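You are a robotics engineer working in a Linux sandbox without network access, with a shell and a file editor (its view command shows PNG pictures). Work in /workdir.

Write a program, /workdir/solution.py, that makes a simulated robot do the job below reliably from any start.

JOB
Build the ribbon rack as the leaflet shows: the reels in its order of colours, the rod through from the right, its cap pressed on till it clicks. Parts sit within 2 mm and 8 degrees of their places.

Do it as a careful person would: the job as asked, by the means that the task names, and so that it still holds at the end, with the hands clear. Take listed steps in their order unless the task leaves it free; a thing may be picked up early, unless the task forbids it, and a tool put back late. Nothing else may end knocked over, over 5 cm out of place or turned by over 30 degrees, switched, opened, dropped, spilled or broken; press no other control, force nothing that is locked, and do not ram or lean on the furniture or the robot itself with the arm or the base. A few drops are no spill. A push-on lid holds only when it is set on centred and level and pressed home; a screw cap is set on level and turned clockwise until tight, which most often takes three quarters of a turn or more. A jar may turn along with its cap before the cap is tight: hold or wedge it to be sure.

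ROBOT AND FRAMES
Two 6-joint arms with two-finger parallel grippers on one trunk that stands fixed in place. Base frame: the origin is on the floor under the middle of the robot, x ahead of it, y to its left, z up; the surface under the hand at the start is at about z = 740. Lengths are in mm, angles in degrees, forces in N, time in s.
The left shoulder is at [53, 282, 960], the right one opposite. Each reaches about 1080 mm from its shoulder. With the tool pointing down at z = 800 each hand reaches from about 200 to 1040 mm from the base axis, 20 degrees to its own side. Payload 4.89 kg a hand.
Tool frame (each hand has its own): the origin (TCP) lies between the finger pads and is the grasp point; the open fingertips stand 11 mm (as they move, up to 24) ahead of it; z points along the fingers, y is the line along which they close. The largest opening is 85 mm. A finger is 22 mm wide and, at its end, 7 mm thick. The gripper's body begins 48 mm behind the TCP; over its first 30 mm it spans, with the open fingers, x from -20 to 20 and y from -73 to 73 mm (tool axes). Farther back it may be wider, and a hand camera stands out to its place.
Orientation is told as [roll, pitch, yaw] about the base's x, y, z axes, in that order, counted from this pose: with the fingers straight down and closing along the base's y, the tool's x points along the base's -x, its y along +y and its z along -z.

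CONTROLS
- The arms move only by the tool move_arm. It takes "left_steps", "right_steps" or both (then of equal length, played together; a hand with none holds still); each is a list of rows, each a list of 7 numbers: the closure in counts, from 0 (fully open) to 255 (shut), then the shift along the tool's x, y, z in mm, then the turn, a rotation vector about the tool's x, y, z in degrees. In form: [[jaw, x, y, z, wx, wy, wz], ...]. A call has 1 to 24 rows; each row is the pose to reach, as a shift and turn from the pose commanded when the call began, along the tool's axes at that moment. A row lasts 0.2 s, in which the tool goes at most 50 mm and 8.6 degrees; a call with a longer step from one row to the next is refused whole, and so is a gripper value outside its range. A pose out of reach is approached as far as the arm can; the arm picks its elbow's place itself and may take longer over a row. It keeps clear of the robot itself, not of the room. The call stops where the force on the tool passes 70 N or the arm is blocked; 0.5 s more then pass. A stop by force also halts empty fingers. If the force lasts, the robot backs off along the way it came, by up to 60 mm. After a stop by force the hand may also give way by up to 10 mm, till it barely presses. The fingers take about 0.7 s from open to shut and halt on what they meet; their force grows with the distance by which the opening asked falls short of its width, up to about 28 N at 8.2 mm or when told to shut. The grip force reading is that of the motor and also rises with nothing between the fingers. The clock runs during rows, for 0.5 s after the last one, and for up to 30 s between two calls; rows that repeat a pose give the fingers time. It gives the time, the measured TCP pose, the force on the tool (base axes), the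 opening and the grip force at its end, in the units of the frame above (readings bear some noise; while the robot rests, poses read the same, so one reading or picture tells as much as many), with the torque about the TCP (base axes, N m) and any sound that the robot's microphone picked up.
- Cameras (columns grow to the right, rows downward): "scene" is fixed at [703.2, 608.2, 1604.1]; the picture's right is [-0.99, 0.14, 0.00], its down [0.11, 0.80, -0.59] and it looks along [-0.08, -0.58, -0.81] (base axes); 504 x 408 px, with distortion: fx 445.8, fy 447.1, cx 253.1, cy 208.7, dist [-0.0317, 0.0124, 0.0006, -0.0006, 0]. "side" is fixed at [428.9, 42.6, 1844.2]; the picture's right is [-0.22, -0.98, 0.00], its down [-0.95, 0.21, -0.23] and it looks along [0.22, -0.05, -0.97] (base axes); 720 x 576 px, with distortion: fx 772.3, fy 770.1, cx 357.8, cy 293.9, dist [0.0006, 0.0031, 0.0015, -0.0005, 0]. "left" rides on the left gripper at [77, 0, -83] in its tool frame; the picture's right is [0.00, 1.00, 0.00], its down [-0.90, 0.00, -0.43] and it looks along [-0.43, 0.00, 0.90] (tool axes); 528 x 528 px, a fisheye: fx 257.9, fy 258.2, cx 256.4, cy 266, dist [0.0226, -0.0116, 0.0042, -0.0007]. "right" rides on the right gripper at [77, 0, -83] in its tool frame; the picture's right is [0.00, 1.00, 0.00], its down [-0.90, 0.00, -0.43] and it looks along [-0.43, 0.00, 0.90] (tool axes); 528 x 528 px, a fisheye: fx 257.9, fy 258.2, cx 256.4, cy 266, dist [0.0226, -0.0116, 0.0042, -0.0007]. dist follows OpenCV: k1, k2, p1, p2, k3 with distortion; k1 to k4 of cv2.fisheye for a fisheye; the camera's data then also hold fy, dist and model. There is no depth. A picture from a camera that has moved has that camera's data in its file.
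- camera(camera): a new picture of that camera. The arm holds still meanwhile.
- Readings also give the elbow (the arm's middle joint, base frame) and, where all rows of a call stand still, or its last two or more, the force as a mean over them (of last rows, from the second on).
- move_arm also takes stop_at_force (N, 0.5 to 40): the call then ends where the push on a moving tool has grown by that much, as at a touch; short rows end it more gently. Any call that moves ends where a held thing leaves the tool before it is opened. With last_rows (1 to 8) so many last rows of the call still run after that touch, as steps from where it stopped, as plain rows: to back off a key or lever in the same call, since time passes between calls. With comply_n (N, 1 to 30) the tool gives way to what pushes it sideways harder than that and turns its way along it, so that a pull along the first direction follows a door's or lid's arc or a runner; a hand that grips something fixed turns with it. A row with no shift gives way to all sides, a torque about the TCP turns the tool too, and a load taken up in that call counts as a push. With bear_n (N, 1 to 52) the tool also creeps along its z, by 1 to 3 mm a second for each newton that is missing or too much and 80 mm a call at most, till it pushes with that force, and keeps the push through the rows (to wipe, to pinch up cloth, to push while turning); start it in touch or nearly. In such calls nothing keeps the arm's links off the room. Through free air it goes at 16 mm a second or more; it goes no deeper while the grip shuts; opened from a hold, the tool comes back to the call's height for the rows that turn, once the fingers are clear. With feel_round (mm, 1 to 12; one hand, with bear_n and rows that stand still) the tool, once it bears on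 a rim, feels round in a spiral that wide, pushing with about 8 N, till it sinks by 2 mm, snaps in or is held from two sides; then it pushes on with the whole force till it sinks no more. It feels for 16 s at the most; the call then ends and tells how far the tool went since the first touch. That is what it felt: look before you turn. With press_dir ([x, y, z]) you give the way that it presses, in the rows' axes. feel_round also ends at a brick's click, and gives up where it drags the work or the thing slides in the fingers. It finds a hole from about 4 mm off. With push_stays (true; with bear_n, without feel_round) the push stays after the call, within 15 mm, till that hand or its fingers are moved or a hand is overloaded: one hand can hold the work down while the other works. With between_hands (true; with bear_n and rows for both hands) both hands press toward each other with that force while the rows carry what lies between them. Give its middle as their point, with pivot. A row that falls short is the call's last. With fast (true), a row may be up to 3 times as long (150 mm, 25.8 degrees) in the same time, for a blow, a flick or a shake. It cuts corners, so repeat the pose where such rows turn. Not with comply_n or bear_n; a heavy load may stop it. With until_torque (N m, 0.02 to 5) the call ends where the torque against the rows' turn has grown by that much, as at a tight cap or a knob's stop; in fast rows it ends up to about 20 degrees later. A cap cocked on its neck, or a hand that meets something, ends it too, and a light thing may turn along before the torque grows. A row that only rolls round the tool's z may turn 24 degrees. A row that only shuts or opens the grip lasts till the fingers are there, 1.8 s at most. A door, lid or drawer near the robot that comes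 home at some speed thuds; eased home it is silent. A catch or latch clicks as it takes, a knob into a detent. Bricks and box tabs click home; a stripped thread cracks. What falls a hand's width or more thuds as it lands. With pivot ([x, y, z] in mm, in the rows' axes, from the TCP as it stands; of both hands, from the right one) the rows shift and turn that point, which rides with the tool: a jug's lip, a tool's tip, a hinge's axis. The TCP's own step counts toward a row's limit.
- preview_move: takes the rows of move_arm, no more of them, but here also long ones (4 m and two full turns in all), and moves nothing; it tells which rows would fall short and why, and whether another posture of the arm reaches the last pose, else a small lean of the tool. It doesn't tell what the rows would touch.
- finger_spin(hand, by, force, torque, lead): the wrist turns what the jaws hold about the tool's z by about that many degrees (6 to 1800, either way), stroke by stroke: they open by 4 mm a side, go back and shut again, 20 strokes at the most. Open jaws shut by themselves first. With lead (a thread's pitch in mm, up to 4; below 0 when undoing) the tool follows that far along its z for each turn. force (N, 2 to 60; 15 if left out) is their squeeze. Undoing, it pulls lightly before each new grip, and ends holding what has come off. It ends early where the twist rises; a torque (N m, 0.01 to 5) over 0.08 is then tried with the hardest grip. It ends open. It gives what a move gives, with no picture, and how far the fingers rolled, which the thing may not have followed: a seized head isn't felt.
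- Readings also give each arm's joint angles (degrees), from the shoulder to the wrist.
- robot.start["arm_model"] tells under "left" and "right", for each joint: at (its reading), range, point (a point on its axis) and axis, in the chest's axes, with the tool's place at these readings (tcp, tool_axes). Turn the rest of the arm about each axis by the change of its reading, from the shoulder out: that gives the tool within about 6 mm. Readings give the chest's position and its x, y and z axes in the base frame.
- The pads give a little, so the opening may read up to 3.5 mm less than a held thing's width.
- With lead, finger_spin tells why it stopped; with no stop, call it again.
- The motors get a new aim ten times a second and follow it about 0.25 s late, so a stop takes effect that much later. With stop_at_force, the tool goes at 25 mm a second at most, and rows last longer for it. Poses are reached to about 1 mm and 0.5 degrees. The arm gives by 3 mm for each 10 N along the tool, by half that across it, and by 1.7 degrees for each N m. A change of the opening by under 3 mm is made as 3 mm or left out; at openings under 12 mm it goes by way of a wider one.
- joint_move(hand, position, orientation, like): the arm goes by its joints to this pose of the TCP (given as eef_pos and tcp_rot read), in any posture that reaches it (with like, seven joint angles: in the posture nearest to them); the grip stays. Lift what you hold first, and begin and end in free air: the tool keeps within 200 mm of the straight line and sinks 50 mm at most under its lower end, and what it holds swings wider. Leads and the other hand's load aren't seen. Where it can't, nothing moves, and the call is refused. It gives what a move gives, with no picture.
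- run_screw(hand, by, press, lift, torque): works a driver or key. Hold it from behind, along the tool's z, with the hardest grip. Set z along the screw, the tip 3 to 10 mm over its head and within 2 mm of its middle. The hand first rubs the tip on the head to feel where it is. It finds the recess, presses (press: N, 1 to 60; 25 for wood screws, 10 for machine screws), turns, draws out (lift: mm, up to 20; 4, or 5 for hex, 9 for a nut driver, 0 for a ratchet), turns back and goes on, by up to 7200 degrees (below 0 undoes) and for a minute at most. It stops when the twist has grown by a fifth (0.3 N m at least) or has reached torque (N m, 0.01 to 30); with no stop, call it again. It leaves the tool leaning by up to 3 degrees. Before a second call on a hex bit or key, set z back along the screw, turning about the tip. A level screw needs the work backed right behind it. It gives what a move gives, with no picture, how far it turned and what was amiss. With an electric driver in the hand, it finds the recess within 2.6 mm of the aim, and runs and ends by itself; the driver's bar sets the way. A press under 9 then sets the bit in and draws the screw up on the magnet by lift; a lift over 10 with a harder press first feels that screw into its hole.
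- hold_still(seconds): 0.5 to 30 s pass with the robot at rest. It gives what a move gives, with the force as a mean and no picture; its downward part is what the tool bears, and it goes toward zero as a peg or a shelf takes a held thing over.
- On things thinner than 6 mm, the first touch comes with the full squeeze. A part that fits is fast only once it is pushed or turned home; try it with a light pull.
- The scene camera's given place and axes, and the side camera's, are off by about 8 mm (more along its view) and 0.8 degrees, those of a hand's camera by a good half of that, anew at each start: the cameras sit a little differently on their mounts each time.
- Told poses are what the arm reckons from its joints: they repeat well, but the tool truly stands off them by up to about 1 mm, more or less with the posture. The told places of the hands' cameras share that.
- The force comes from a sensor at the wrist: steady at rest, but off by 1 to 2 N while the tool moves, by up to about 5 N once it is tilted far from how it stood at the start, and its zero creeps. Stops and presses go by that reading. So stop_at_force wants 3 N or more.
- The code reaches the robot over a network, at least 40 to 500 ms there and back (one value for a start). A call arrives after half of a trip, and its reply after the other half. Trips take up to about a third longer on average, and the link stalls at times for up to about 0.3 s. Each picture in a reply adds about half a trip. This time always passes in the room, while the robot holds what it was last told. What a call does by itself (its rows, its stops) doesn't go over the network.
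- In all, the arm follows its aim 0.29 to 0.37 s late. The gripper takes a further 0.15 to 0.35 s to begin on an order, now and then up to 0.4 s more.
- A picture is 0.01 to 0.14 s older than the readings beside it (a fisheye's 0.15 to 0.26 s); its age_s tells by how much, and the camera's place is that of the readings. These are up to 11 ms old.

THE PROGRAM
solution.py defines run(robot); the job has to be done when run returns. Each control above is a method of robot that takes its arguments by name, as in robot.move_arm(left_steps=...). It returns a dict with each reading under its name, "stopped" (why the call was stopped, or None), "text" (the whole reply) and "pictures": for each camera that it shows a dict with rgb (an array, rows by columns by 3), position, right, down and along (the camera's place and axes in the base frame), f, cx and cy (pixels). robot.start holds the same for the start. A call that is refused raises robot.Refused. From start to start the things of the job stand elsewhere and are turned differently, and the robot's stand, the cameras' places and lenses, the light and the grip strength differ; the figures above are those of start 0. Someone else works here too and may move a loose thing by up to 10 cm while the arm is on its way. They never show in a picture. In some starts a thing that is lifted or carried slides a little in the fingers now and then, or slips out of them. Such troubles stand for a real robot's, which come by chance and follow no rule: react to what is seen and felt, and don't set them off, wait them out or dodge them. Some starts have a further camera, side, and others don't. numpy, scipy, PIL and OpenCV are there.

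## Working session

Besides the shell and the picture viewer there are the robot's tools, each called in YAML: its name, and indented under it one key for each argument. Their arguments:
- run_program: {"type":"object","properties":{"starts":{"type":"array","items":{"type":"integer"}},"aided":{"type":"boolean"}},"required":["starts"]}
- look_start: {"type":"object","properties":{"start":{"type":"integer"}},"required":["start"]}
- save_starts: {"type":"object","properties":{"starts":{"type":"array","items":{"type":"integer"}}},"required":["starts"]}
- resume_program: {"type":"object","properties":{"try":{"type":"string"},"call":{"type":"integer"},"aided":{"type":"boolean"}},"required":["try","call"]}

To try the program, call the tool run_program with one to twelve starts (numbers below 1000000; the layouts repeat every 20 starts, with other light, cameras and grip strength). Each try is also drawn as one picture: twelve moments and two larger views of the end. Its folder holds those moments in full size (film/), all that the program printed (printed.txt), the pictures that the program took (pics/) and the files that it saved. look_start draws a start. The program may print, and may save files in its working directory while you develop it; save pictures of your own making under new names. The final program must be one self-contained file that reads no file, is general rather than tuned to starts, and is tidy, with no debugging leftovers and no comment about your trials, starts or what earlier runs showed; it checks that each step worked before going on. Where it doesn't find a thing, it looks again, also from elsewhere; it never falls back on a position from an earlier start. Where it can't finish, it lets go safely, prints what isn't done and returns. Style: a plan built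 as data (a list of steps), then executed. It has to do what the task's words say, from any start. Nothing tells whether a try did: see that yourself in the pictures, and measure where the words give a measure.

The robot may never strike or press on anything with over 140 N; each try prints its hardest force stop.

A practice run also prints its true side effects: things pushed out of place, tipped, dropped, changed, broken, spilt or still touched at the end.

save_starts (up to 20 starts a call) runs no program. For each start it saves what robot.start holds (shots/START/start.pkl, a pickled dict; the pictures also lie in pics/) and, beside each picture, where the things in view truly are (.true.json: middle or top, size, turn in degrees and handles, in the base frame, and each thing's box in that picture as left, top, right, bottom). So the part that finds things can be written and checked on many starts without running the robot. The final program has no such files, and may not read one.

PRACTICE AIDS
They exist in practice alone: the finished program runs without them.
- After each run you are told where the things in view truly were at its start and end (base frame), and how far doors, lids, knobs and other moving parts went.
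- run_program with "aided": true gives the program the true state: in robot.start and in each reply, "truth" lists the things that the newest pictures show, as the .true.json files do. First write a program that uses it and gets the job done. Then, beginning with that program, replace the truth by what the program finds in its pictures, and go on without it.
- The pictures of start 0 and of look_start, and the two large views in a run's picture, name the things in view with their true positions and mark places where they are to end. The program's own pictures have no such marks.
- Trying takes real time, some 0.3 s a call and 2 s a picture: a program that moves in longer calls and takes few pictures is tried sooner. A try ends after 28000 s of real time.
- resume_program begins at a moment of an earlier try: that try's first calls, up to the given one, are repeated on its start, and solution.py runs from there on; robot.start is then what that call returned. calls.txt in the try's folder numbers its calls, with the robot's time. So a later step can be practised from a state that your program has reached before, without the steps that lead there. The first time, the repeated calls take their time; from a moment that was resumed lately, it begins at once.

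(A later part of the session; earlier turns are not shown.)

```bash
cd /workdir && ls && wc -l src/*.py && cat cfg.json
```

```text
__pycache__
build.py
cfg.json
cr.py
dev.py
e1.py
ed.py
ends.py
fit2.py
fit3.py
fit_base.py
geo.py
lib0.py
mont.py
mx.py
o1
o2
off.py
ov.py
pics
prog.py
pv.py
rp.py
runs
shots
sm.py
solution.py
solution_029.py
sq.py
src
src_018
src_019
src_025
src_032
start0
t1.py
t2.py
t3.py
t_all.py
t_arms.py
t_base.py
t_bias.py
t_cap.py
t_cap2.py
t_case.py
t_col.py
t_doubt.py
t_doubt2.py
t_doubt3.py
t_feed.py
t_grip.py
t_hue0.py
t_hue1.py
t_hue2.py
t_hue3.py
t_hue4.py
t_hue5.py
t_ik.py
t_land.py
t_land1.py
t_mem.py
t_neg.py
t_plan.py
t_rival.py
t_rod.py
t_shows.py
t_view.py
t_z.py
tail_dev.py
tail_probe.py
tail_survey.py
tr.py
v
xb.npy
xb2.npy
    29 src/00_head.py
   209 src/10_geometry.py
   286 src/20_parts.py
   455 src/30_vision.py
   161 src/40_arm.py
   285 src/50_bench.py
   128 src/60_grips.py
   247 src/70_handling.py
   358 src/80_steps.py
    78 src/90_plan.py
  2236 total
{"138": {"resume": {"try": "032_start138", "call": 495}, "until": "ruler"}, "131": {"resume": {"try": "032_start131", "call": 406}, "until": "cap"}, "135": {"resume": {"try": "032_start135", "call": 300}, "until": "blue reel"}}
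```

```bash
cd /workdir && cat src/00_head.py src/10_geometry.py src/20_parts.py
```

```text
"""Builds the ribbon rack: cheeks, dividers, reels, rod, cap and ruler.

Each part has a known shape. It is found by fitting that shape to the hand
cameras' pictures, taken with a grip that also suits its seat, measured in the
fingers beside the rack, and let in under a force guard. A part that is not
where it was, or that leaves the fingers, is searched for and taken again.
The job itself is the list PLAN at the end of the file.
"""
import collections
import contextlib
import functools
import itertools
import re
from dataclasses import dataclass, field, replace

import cv2
import numpy as np
from numpy.linalg import norm
from scipy.ndimage import maximum_filter1d
from scipy.optimize import least_squares, linear_sum_assignment
from scipy.spatial.transform import Rotation

TABLE = 740.0


class Setback(Exception):
    """Something did not go as planned; the step may be tried again."""


# --------------------------------------------------------------------------
# Poses (4 x 4 matrices, mm and degrees)
# --------------------------------------------------------------------------
X, Y, Z = np.eye(3)


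def pose(at=(0, 0, 0), axes=None):
    out = np.eye(4)
    out[:3, 3] = at
    if axes is not None:
        out[:3, :3] = axes
    return out


def turn(axis, degrees):
    return pose(axes=rotation(np.asarray(axis, float) * degrees))


def rotation(vector):
    return cv2.Rodrigues(np.radians(np.asarray(vector, float)))[0]


def rotation_vector(axes):
    return Rotation.from_matrix(axes[:3, :3]).as_rotvec(degrees=True)


def inverse(T):
    return pose(-T[:3, :3].T @ T[:3, 3], T[:3, :3].T)


def place(T, points):
    return np.asarray(points, float) @ T[:3, :3].T + T[:3, 3]


def shifted(T, by):
    return pose(by) @ T


def nudged(T, step, about=(0, 0, 0)):
    """T shifted by step[:3] and turned by step[3:] about a point, in its own axes."""
    axes = rotation(step[3:6])
    return T @ pose(step[:3] + about - axes @ about, axes)


def between(A, B, share):
    spin = rotation_vector(A[:3, :3].T @ B[:3, :3])
    return pose(A[:3, 3] + share * (B[:3, 3] - A[:3, 3]), A[:3, :3] @ rotation(share * spin))


def gap(A, B):
    """Distance and angle between two poses."""
    cosine = (np.sum(A[:3, :3] * B[:3, :3]) - 1) / 2
    return norm(A[:3, 3] - B[:3, 3]), np.degrees(np.arccos(np.clip(cosine, -1, 1)))


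def unit(v):
    return v / (norm(v, axis=-1, keepdims=True) + 1e-12)


def heading(T):
    return np.degrees(np.arctan2(T[1, 0], T[0, 0]))


def wrap(degrees):
    return (degrees + 180) % 360 - 180


def rolled_like(T, other):
    """T turned about its x axis so that its y axis is nearest to another's."""
    return T @ turn(X, np.degrees(np.arctan2(T[:3, 2] @ other[:3, 1], T[:3, 1] @ other[:3, 1])))


def on_table(x, y, yaw, height=0.0):
    return pose((x, y, TABLE + height)) @ turn(Z, yaw)


# --------------------------------------------------------------------------
# Shapes: convex solids for hiding and collisions, sampled edges for fitting
# --------------------------------------------------------------------------
ALONG_X = pose(axes=np.array([Y, Z, X]).T)


def arc(radius, centre=(0, 0), start=0, end=360, step=10):
    a = np.radians(np.arange(start, end + (end - start < 360), step))
    return np.c_[np.cos(a), np.sin(a)] * radius + centre


def rectangle(x0, x1, y0, y1):
    return np.array([(x0, y0), (x1, y0), (x1, y1), (x0, y1)], float)


class Shape:
    def __init__(self, spacing=3.0):
        self.spacing, self.solids, self.rows, self.hulls = spacing, [], [], []
        self.gleaming = False       # whether the edges drawn next are of polished metal

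    def edge(self, a, b, n1, n2, sharp=True):
        a, b = np.array(a, float), np.array(b, float)
        count = max(1, int(norm(b - a) / self.spacing + 0.41))
        for share in (np.arange(count) + 0.5) / count:
            self.rows.append([*(a + share * (b - a)), *unit(b - a), *n1, *n2, sharp, self.gleaming])

    def mark(self, outline, z, up=1, frame=pose()):
        """A closed line on a flat face: the rim of a hole or a printed ring."""
        ring = place(frame, np.c_[outline, np.full(len(outline), z)])
        normal = frame[:3, 2] * up
        for a, b in zip(ring, np.roll(ring, -1, 0)):
            self.edge(a, b, normal, normal)
        return self

    def prism(self, outline, z0, z1, frame=pose(), rims=(True, True), ribs=True, lowest=-np.inf):
        """A convex outline (counter-clockwise), drawn out along the frame's z."""
        low, high = (place(frame, np.c_[outline, np.full(len(outline), z)]) for z in (z0, z1))
        up = frame[:3, 2]
        sides = unit(np.cross(np.roll(low, -1, 0) - low, up))
        normals = np.vstack([sides, -up, up])
        offsets = np.r_[np.sum(sides * low, 1), -up @ low[0], up @ high[0]]
        corners = np.vstack([low, high])
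        middle = corners.mean(0)
        self.solids.append((normals, offsets, middle, norm(corners - middle, axis=1).max()))
        self.hulls.append(corners)
        for i, side in enumerate(sides):
            j = (i + 1) % len(sides)
            raised = max(low[i, 2], low[j, 2]) > lowest
            if rims[0] and raised:
                self.edge(low[i], low[j], side, -up)
            if rims[1] and raised:
                self.edge(high[i], high[j], side, up)
            if ribs and low[i, 2] > lowest:
                self.edge(low[i], high[i], sides[i - 1], side, sides[i - 1] @ side < 0.8)
        return self

    def box(self, x0, x1, y0, y1, z0, z1, **options):
        return self.prism(rectangle(x0, x1, y0, y1), z0, z1, **options)

    def add(self, other, at):
        back = at[:3, :3].T
        self.rows += list(np.c_[place(at, other.points), other.tangents @ back, other.n1 @ back, other.n2 @ back,
                                other.sharp, other.shiny])
        self.solids += [(normals @ back, offsets + normals @ back @ at[:3, 3], place(at, middle), radius)
                        for normals, offsets, middle, radius in other.solids]
        self.hulls += [place(at, hull) for hull in other.hulls]
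        return self

    def done(self):
        rows = np.array(self.rows)
        self.points, self.tangents, self.n1, self.n2 = (rows[:, i:i + 3] for i in (0, 3, 6, 9))
        self.sharp, self.shiny = rows[:, 12] > 0, rows[:, 13] > 0
        self.corners = np.vstack(self.hulls)
        self.lows, self.highs = np.array([(hull.min(0), hull.max(0)) for hull in self.hulls]).transpose(1, 0, 2)
        self.low, self.high = self.corners.min(0), self.corners.max(0)
        self.middle = (self.low + self.high) / 2
        self.radius = norm(self.corners - self.middle, axis=1).max()
        return self

    def distance(self, points):
        """Least distance of each point from the solids (below 0 inside)."""
        return np.min([(points @ n.T - d).max(-1) for n, d, _, _ in self.solids], 0)

    def filling(self, solids, count=90):
        """Points spread through some of the solids."""
        chance = np.random.default_rng(0)
        corners = np.vstack([self.hulls[i] for i in solids])
        points = chance.uniform(corners.min(0), corners.max(0), (40 * count, 3))
        inside = [(points @ self.solids[i][0].T < self.solids[i][1]).all(1) for i in solids]
        return points[np.any(inside, 0)][:count]

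    def hides(self, points, eye, grown=-0.15):
        """Which points have a solid between them and the eye."""
        hidden = np.zeros(len(points), bool)
        rays = eye - points
        length = norm(rays, axis=1) + 1e-9
        for normals, offsets, middle, radius in self.solids:
            near = np.flatnonzero(norm(np.cross(middle - points, rays), axis=1) < (radius + 3) * length)
            if len(near):
                speed = rays[near] @ normals.T
                at = (offsets + grown - points[near] @ normals.T) / np.where(speed == 0, 1e-12, speed)
                enter = np.where(speed < 0, at, 0).max(1)
                leave = np.where(speed >= 0, at, 1).min(1)
                hidden[near] |= enter < leave
        return hidden

    def outline(self, eye):
        """Indices of the edge samples that show from the eye."""
        rays = unit(eye - self.points)
        f1, f2 = np.sum(rays * self.n1, 1), np.sum(rays * self.n2, 1)
        shown = np.flatnonzero(np.where(self.sharp, np.maximum(f1, f2) > 0.12, f1 * f2 < 0))
        return shown[~self.hides(self.points[shown], eye)]


def clearance(moving, poses, fixed, at, reach=12.0):
    """Least distance between a shape at any of some poses and another shape, up to reach."""
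    relative = inverse(at) @ np.asarray(poses)
    centres = (moving.lows + moving.highs) / 2 @ relative[:, :3, :3].transpose(0, 2, 1) + relative[:, None, :3, 3]
    halves = (moving.highs - moving.lows) / 2 @ np.abs(relative[:, :3, :3]).transpose(0, 2, 1) + reach
    relative = relative[((centres + halves > fixed.low) & (centres - halves < fixed.high)).all(2).any(1)]
    least = reach
    if not len(relative):
        return least
    for solid, other, frames in ((fixed, moving, relative), (moving, fixed, np.linalg.inv(relative))):
        points = (other.points @ frames[:, :3, :3].transpose(0, 2, 1) + frames[:, None, :3, 3]).reshape(-1, 3)
        points = points[((points > solid.low - reach) & (points < solid.high + reach)).all(1)]
        near = ((points > solid.lows[:, None] - reach) & (points < solid.highs[:, None] + reach)).all(2)
        for i in np.flatnonzero(near.any(1)):
            normals, offsets = solid.solids[i][:2]
            least = min(least, (points[near[i]] @ normals.T - offsets).max(1).min())
    return least


# --------------------------------------------------------------------------
# The kit. Rack axes: x along the rod from left to right, y to the back, z up.
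# Every part is drawn as it sits in the rack.
# --------------------------------------------------------------------------
PITCH = 31.8
AXIS_Y, AXIS_Z, ROD_Z = 13.0, 50.0, 49.4
SLOT_FLOOR, BASE_TOP, CRADLE_TOP = 8.0, 20.0, 36.0
CHEEK_X, CHEEK_FACE = 113.3, 117.8
PEG_X, PEG_Y, PEG_TOP = 90.0, -39.5, 30.0
ROD_LENGTH, KNOB_LENGTH, CAP_LENGTH = 254.0, 18.0, 22.0
HOLDER_SLOTS = [(46 * i - 69, 45 * j, 5) for i in range(4) for j in (-1, 1)]
ACROSS = turn(Z, 90)
EITHER_WAY = pose(), turn(Z, 180)


def base_shape():
    shape = Shape(4).box(-127, 127, -53, 53, 0, BASE_TOP)
    slots = [((i - 2.5) * PITCH, 2.9) for i in range(6)] + [(-CHEEK_X, 4.9), (CHEEK_X, 4.9)]
    for x, half in slots:
        shape.mark(rectangle(x - half, x + half, AXIS_Y - 24.4, AXIS_Y + 24.4), BASE_TOP)
    for bay, side in itertools.product(range(-3, 4), (1, -1)):
        wedge = np.array([(8.2, BASE_TOP), (24, BASE_TOP), (24, CRADLE_TOP - 0.2)])[::side]
        shape.prism(wedge * (side, 1) + (AXIS_Y, 0), bay * PITCH - 12, bay * PITCH + 12, ALONG_X,
                    lowest=BASE_TOP + 0.1)
    for x in (-PEG_X, PEG_X):
        shape.prism(arc(2.7, (x, PEG_Y), step=30), BASE_TOP, PEG_TOP, rims=(False, True))
    return shape.done()


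def add_plate(shape, thickness, height, at=(0, 0, 0)):
    frame = pose(at) @ ALONG_X
    outline = np.vstack([[(-24.07, 0), (24.07, 0)], arc(24.07, (0, height - 24), 0, 180)])
    shape.prism(outline, -thickness / 2, thickness / 2, frame)
    for side in (1, -1):
        shape.mark(arc(4.75, (0, 42), step=30), side * thickness / 2, side, frame)
    return shape


def reel_shape():
    shape = Shape(4).prism(arc(25.6), -9.8, 9.8, ALONG_X)
    for side in (1, -1):
        shape.prism(arc(27), *sorted((9.8 * side, 11 * side)), ALONG_X, rims=(side < 0, side > 0), ribs=False)
        shape.mark(arc(11, step=20), side * 11, side, ALONG_X)
        shape.mark(arc(6, step=30), side * 11, side, ALONG_X)
    return shape.done()


def reel_skin():
    """Points on a reel's ribbon and on the coloured parts of its faces."""
    rings = [(25.7, x) for x in (-6, -3, 0, 3, 6)] + list(itertools.product((15, 19, 23), (-11.1, 11.1)))
    return np.array([(x, *point) for radius, x in rings for point in arc(radius)])


def cap_shape():
    shape = Shape().prism(arc(11.1, step=15), 2 - CAP_LENGTH, 0, ALONG_X, rims=(False, True))
    shape.prism(arc(9, step=15), -CAP_LENGTH, 2 - CAP_LENGTH, ALONG_X, rims=(True, False), ribs=False)
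    return shape.mark(arc(4.2, step=10), 0, 1, ALONG_X).done()


def knob_shape():
    shape = Shape().prism(arc(11, step=15), 0, KNOB_LENGTH - 2, ALONG_X, rims=(True, False))
    return shape.prism(arc(9, step=15), KNOB_LENGTH - 2, KNOB_LENGTH, ALONG_X, rims=(False, True), ribs=False).done()


def rod_shape():
    shape = knob_shape()
    shape.spacing, shape.gleaming = 6, True
    shape.prism(arc(4, step=22.5), 6 - ROD_LENGTH, 0, ALONG_X, rims=(False, False))
    shape.prism(arc(1.5, step=60), -ROD_LENGTH, 6 - ROD_LENGTH, ALONG_X, rims=(True, False), ribs=False)
    return shape.done()


def ruler_shape():
    shape = Shape(4).box(-100, 100, -9, 9, 0, 10)
    for x, (z, up) in itertools.product((-PEG_X, PEG_X), ((10, 1), (0, -1))):
        shape.mark(arc(3.5, (x, 0), step=20), z, up)
    return shape.done()


def holder_shape(plates=()):
    shape = Shape(5).box(-90, 90, -80, 80, 0, 15)
    for at in plates:
        add_plate(shape, 6, 68, at)
    return shape.done()


def stand_shape():
    shape = Shape(5).box(-91, 91, -12, 12, 0, 4)
    for x, y in itertools.product((-85, 85), (-8.2, 8.2)):
        shape.box(x - 6, x + 6, y - 3.8, y + 3.8, 4, 22)
    return shape.done()


def room_shape():
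    """The leaflet on its easel, the wall and the sill, from the middle of the leaflet's foot."""
    across = pose(axes=np.array([X, Z, -Y]).T)
    shape = Shape(10)
    for z in np.arange(0, 260, 26):
        step = np.array([(0.57 * z, z), (195, z), (195, z + 26), (0.57 * (z + 26), z + 26)])
        shape.prism(step, -210, 210, across, ribs=False)
    shape.spacing = 60
    return shape.box(195, 400, -700, 700, 0, 900).box(135, 200, -700, 700, 255, 380).done()


def fingertip(opening):
    """How far the fingertips stand ahead of the TCP."""
    return float(np.interp(opening, (0, 13, 35, 53, 70, 85), (24, 24.3, 23.3, 20.7, 16.5, 11)))


@functools.lru_cache(maxsize=None)
def gripper_shape(opening, camera=True):
    tip, g = fingertip(opening), opening / 2
    shape = Shape(4)
    for side in (1, -1):
        def mirrored(points):
            return (np.array(points, float) * (side, 1))[::side]
        shape.spacing = 3
        shape.prism(mirrored(rectangle(g, g + 7, tip - 38, tip)), -11, 11, ALONG_X)
        shape.prism(mirrored(rectangle(g + 7, g + 13.5, tip - 42, tip - 7)), -8, 8, ALONG_X)
        shape.spacing = 5
        linkage = cv2.convexHull(np.float32([(g + 1, tip - 38), (g + 13, tip - 38), (g + 34, tip - 44),
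                                             (70, -72), (70, -96), (7, -96), (7, -64)]))[:, 0]
        shape.prism(mirrored(linkage), -19, 19, ALONG_X)
    shape.prism(np.array([(-43, -103), (43, -103), (43, -80), (22, -47), (-22, -47), (-43, -80)]), -16, 16, ALONG_X)
    shape.spacing = 7
    shape.box(-57, -28, -19, 19, -122, -82)
    if camera:
        across = pose(axes=np.array([X, Z, -Y]).T)
        housing = np.array([(37, -130), (76, -118), (102, -106), (92, -84), (72, -70), (37, -116)])
        shape.prism(housing, -14, 14, across)
    shape.spacing = 12
    return shape.prism(arc(39, step=20), -200, -102).done()


# Colour ranges against the table's: (red over blue), (green over both), (lightness), as logarithms.
PAINTS = {
    "table": ((-0.22, 0.17), (-0.07, 0.07), (-0.9, 0.6)),
    "paper": ((0.15, 0.55), (-0.08, 0.1), (0.08, 2)),
    "wood": ((0.4, 1.7), (-0.05, 0.22), (-1.3, 2)),
    "pale": ((0.4, 1.15), (-0.02, 0.17), (-0.9, 2)),
    "dark": ((0.38, 1.5), (-0.2, 0.05), (-3, -0.05)),
    "brass": ((0.35, 1.8), (0.04, 0.5), (-0.7, 2)),
}
WHITE = 0.28                        # white's red over blue, against the table's
RIBBONS = {"red": (-27, 1.25), "orange": (3, 1.25), "yellow": (23, 1.05), "green": (91, 0.65),      # hue and depth
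           "blue": (-176, 0.9), "purple": (-113, 0.64), "pink": (-52, 0.42)}

# How far a fit may shift (mm) and turn (degrees) a pose along each axis.
RESTING = np.array([4, 4, 0.5, 0.2, 0.2, 4])
LOOSE = np.array([4, 4, 4, 6, 6, 6])
PINCHED = np.array([4, 0.8, 4, 1.5, 8, 1.5])
SETTLED = np.array([1, 1, 0.5, 0.2, 0.2, 0.5])
CLAMPED = np.array([4, 0.01, 4, 0.01, 8, 0.01])
BEDDED = np.array([4, 0.8, 4, 0.5, 1, 0.5])
SEATED = np.array([2, 0.4, 0.4, 0.6, 0.8, 0.8])
SLOTTED = np.array([1, 4, 4, 6, 2, 1])


@dataclass(eq=False)
class Pinch:
    """A way to take a part: the pads close along the y axis of a frame that lies in it."""
    width: float
    face: tuple                     # x and z ranges over which the pads can bear
    holds: list                     # x, z and how far the fingertips reach past there; the best first
    onto: list                      # the poses in which a part that is held so is put down
    frame: np.ndarray = field(default_factory=pose)
    flips: tuple = (0, 180)         # turns of the tool about its own axis
    slack: int = 18                 # how much wider than the part the fingers open to take it

    @property
    def wide(self):
        return min(85, self.width + self.slack)

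    @property
    def loose(self):
        return self.width + 6


@dataclass(eq=False)
class Kind:
    shape: Shape
    rests: list                     # the poses in which it can lie on a table, the usual one first
    pinches: list = ()              # the first one suits its seat; the others get it out of awkward places
    painted: tuple = (0,)           # which of its solids show its paint
    round: bool = False             # the same all round its x axis
    twins: tuple = (pose(),)        # the ways round in which it is the same
    approach: tuple = (0, 0, 20)    # from its seat to where it is lined up
    leans: tuple = (0,)             # angles about its x at which it can go in
    short: float = 1.0              # it may be let go this far short of its seat
    track: tuple = (0,)             # how far along the rod from its seat it may be found
    play: float = 0.0               # and how far from it it still counts as seated
    sway: tuple = (0,)              # angles at which it may lean in its slot
    slip: np.ndarray = field(default_factory=lambda: PINCHED)       # its leeway in the fingers
    bulk: Shape = None              # what of it no other part can pass through
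    filling: np.ndarray = field(init=False)

    def __post_init__(self):
        self.bulk, self.filling = self.bulk or self.shape, self.shape.filling(self.painted)

    def spot(self, at):
        """The place on the table over which the bulk of its paint lies at a pose."""
        return place(at, self.filling.mean(0))[:2]


def lying(height, tilt=90):
    return pose((0, 0, height)) @ turn(Y, -tilt)


def rolled(height, roll=90):
    return pose((0, 0, height)) @ turn(X, roll)


def plate_kind(thickness, height, grips):
    half, middle = thickness / 2, height / 2
    flat, erect, on_edge = lying(half), pose(), rolled(24)
    pinches = [Pinch(48, (-half, half, 1, height - 24), [(0, z, 5) for z in grips], [flat, erect]),
               Pinch(height, (-half, half, -6, 6), [(0, 0, 5), (0, 0, 1)], [flat], rolled(middle)),
               Pinch(thickness, (-24, 24, 0, height - 8), [(0, middle, 0), (0, middle, -12)], [erect, on_edge], ACROSS)]
    return Kind(add_plate(Shape(), thickness, height).done(), [flat, erect, on_edge], pinches, twins=EITHER_WAY,
                approach=(0, 0, 44), short=6, play=1, sway=(0, -2, 2, -4, 4))


def reel_kind():
    flat, on_rim = lying(11), lying(27, 0)
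    pinches = [Pinch(54, (-11, 11, 0, 0), [(0, 0, 12), (0, 0, 7)], [flat, on_rim]),
               Pinch(22, (-19, 19, -19, 19), [(0, 0, 4), (0, 0, -8)], [on_rim], ACROSS)]
    return Kind(reel_shape(), [flat, on_rim], pinches, round=True, twins=EITHER_WAY, approach=(0, 0, 72), short=7,
                track=(0, -1.5, 1.5, -3, 3), play=2.5)


def rod_kind():
    in_stand, on_top = lying(20, 0), lying(11, 1.6)
    pinches = [Pinch(8, (-240, -2, 0, 0), [(x, 0, 10) for x in (-58, -72, -90)], [on_top], flips=(0,)),
               Pinch(8, (-240, -2, 0, 0), [(x, 0, 8) for x in (-105, -125, -80, -150, -45, -25)], [on_top])]
    return Kind(rod_shape(), [in_stand, on_top], pinches, round=True, approach=(ROD_LENGTH + 12, 0, 0),
                leans=(0, 20, -20), short=121, track=range(0, 200, 3), play=1, slip=CLAMPED, bulk=knob_shape())


def cap_kind():
    rests = [lying(0, -90), lying(11, 0), lying(CAP_LENGTH)]
    pinches = [Pinch(22, (-20, 0, 0, 0), [(-13, 0, 8), (-13, 0, 4)], rests),
               Pinch(22, (-7, 7, -7, 7), [(0, 0, 6), (0, 0, 1)], rests[1:2], shifted(ACROSS, -11 * X))]
    return Kind(cap_shape(), rests, pinches, round=True, approach=(-28, 0, 0), leans=(0, 20, -20), short=10,
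                track=range(0, -16, -2), play=1, slip=BEDDED)


def ruler_kind():
    toppling, overturned = [rolled(16, 45)], tuple(rolled(10, 180) @ way for way in EITHER_WAY)
    pinches = [Pinch(18, (-95, 95, 0.5, 10), [(x, 9, 5) for x in (0, -30, 30)], [pose()]),
               Pinch(10, (-95, 95, -9, 9), [(x, 0, 0) for x in (0, -30, 30)], toppling, rolled(5))]
    return Kind(ruler_shape(), [pose(), rolled(9)], pinches, twins=EITHER_WAY + overturned,
                approach=(0, 0, 22), leans=(0, 5, -5), short=6.5)


BASE = Kind(base_shape(), [pose()], [Pinch(48, (-12, 12, 21, 35), [(0, 28, 6)], [pose()], pose(AXIS_Y * Y))])
CHEEK = plate_kind(9, 78, (38, 42, 34, 24, 14))
DIVIDER = plate_kind(5, 66, (35, 38, 31, 24, 14))
PLATES = CHEEK, DIVIDER
REEL, ROD, CAP, RULER = reel_kind(), rod_kind(), cap_kind(), ruler_kind()
FULL_HOLDER = Kind(holder_shape(HOLDER_SLOTS), [pose()], painted=range(1, 9))
HOLDER = Kind(holder_shape(), [pose()])
STAND = Kind(stand_shape(), [pose()])
ROOM = Kind(room_shape(), [pose()])
REEL_SKIN = reel_skin()


@dataclass(eq=False)
class Thing:
    name: str
    kind: Kind
    paint: str = None
    pose: np.ndarray = None         # where it is, or was last seen
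    leeway: np.ndarray = None       # how it is free to move there; None while it is lost
    home: np.ndarray = None         # its place in the rack, from when its turn has come
    seat: np.ndarray = None         # just how it sits there, once it does
    spurned: list = field(default_factory=list)     # tool poses with which taking it has failed

    @property
    def shape(self):
        return self.kind.shape

    @property
    def middle(self):
        return place(self.pose, self.shape.middle)
```

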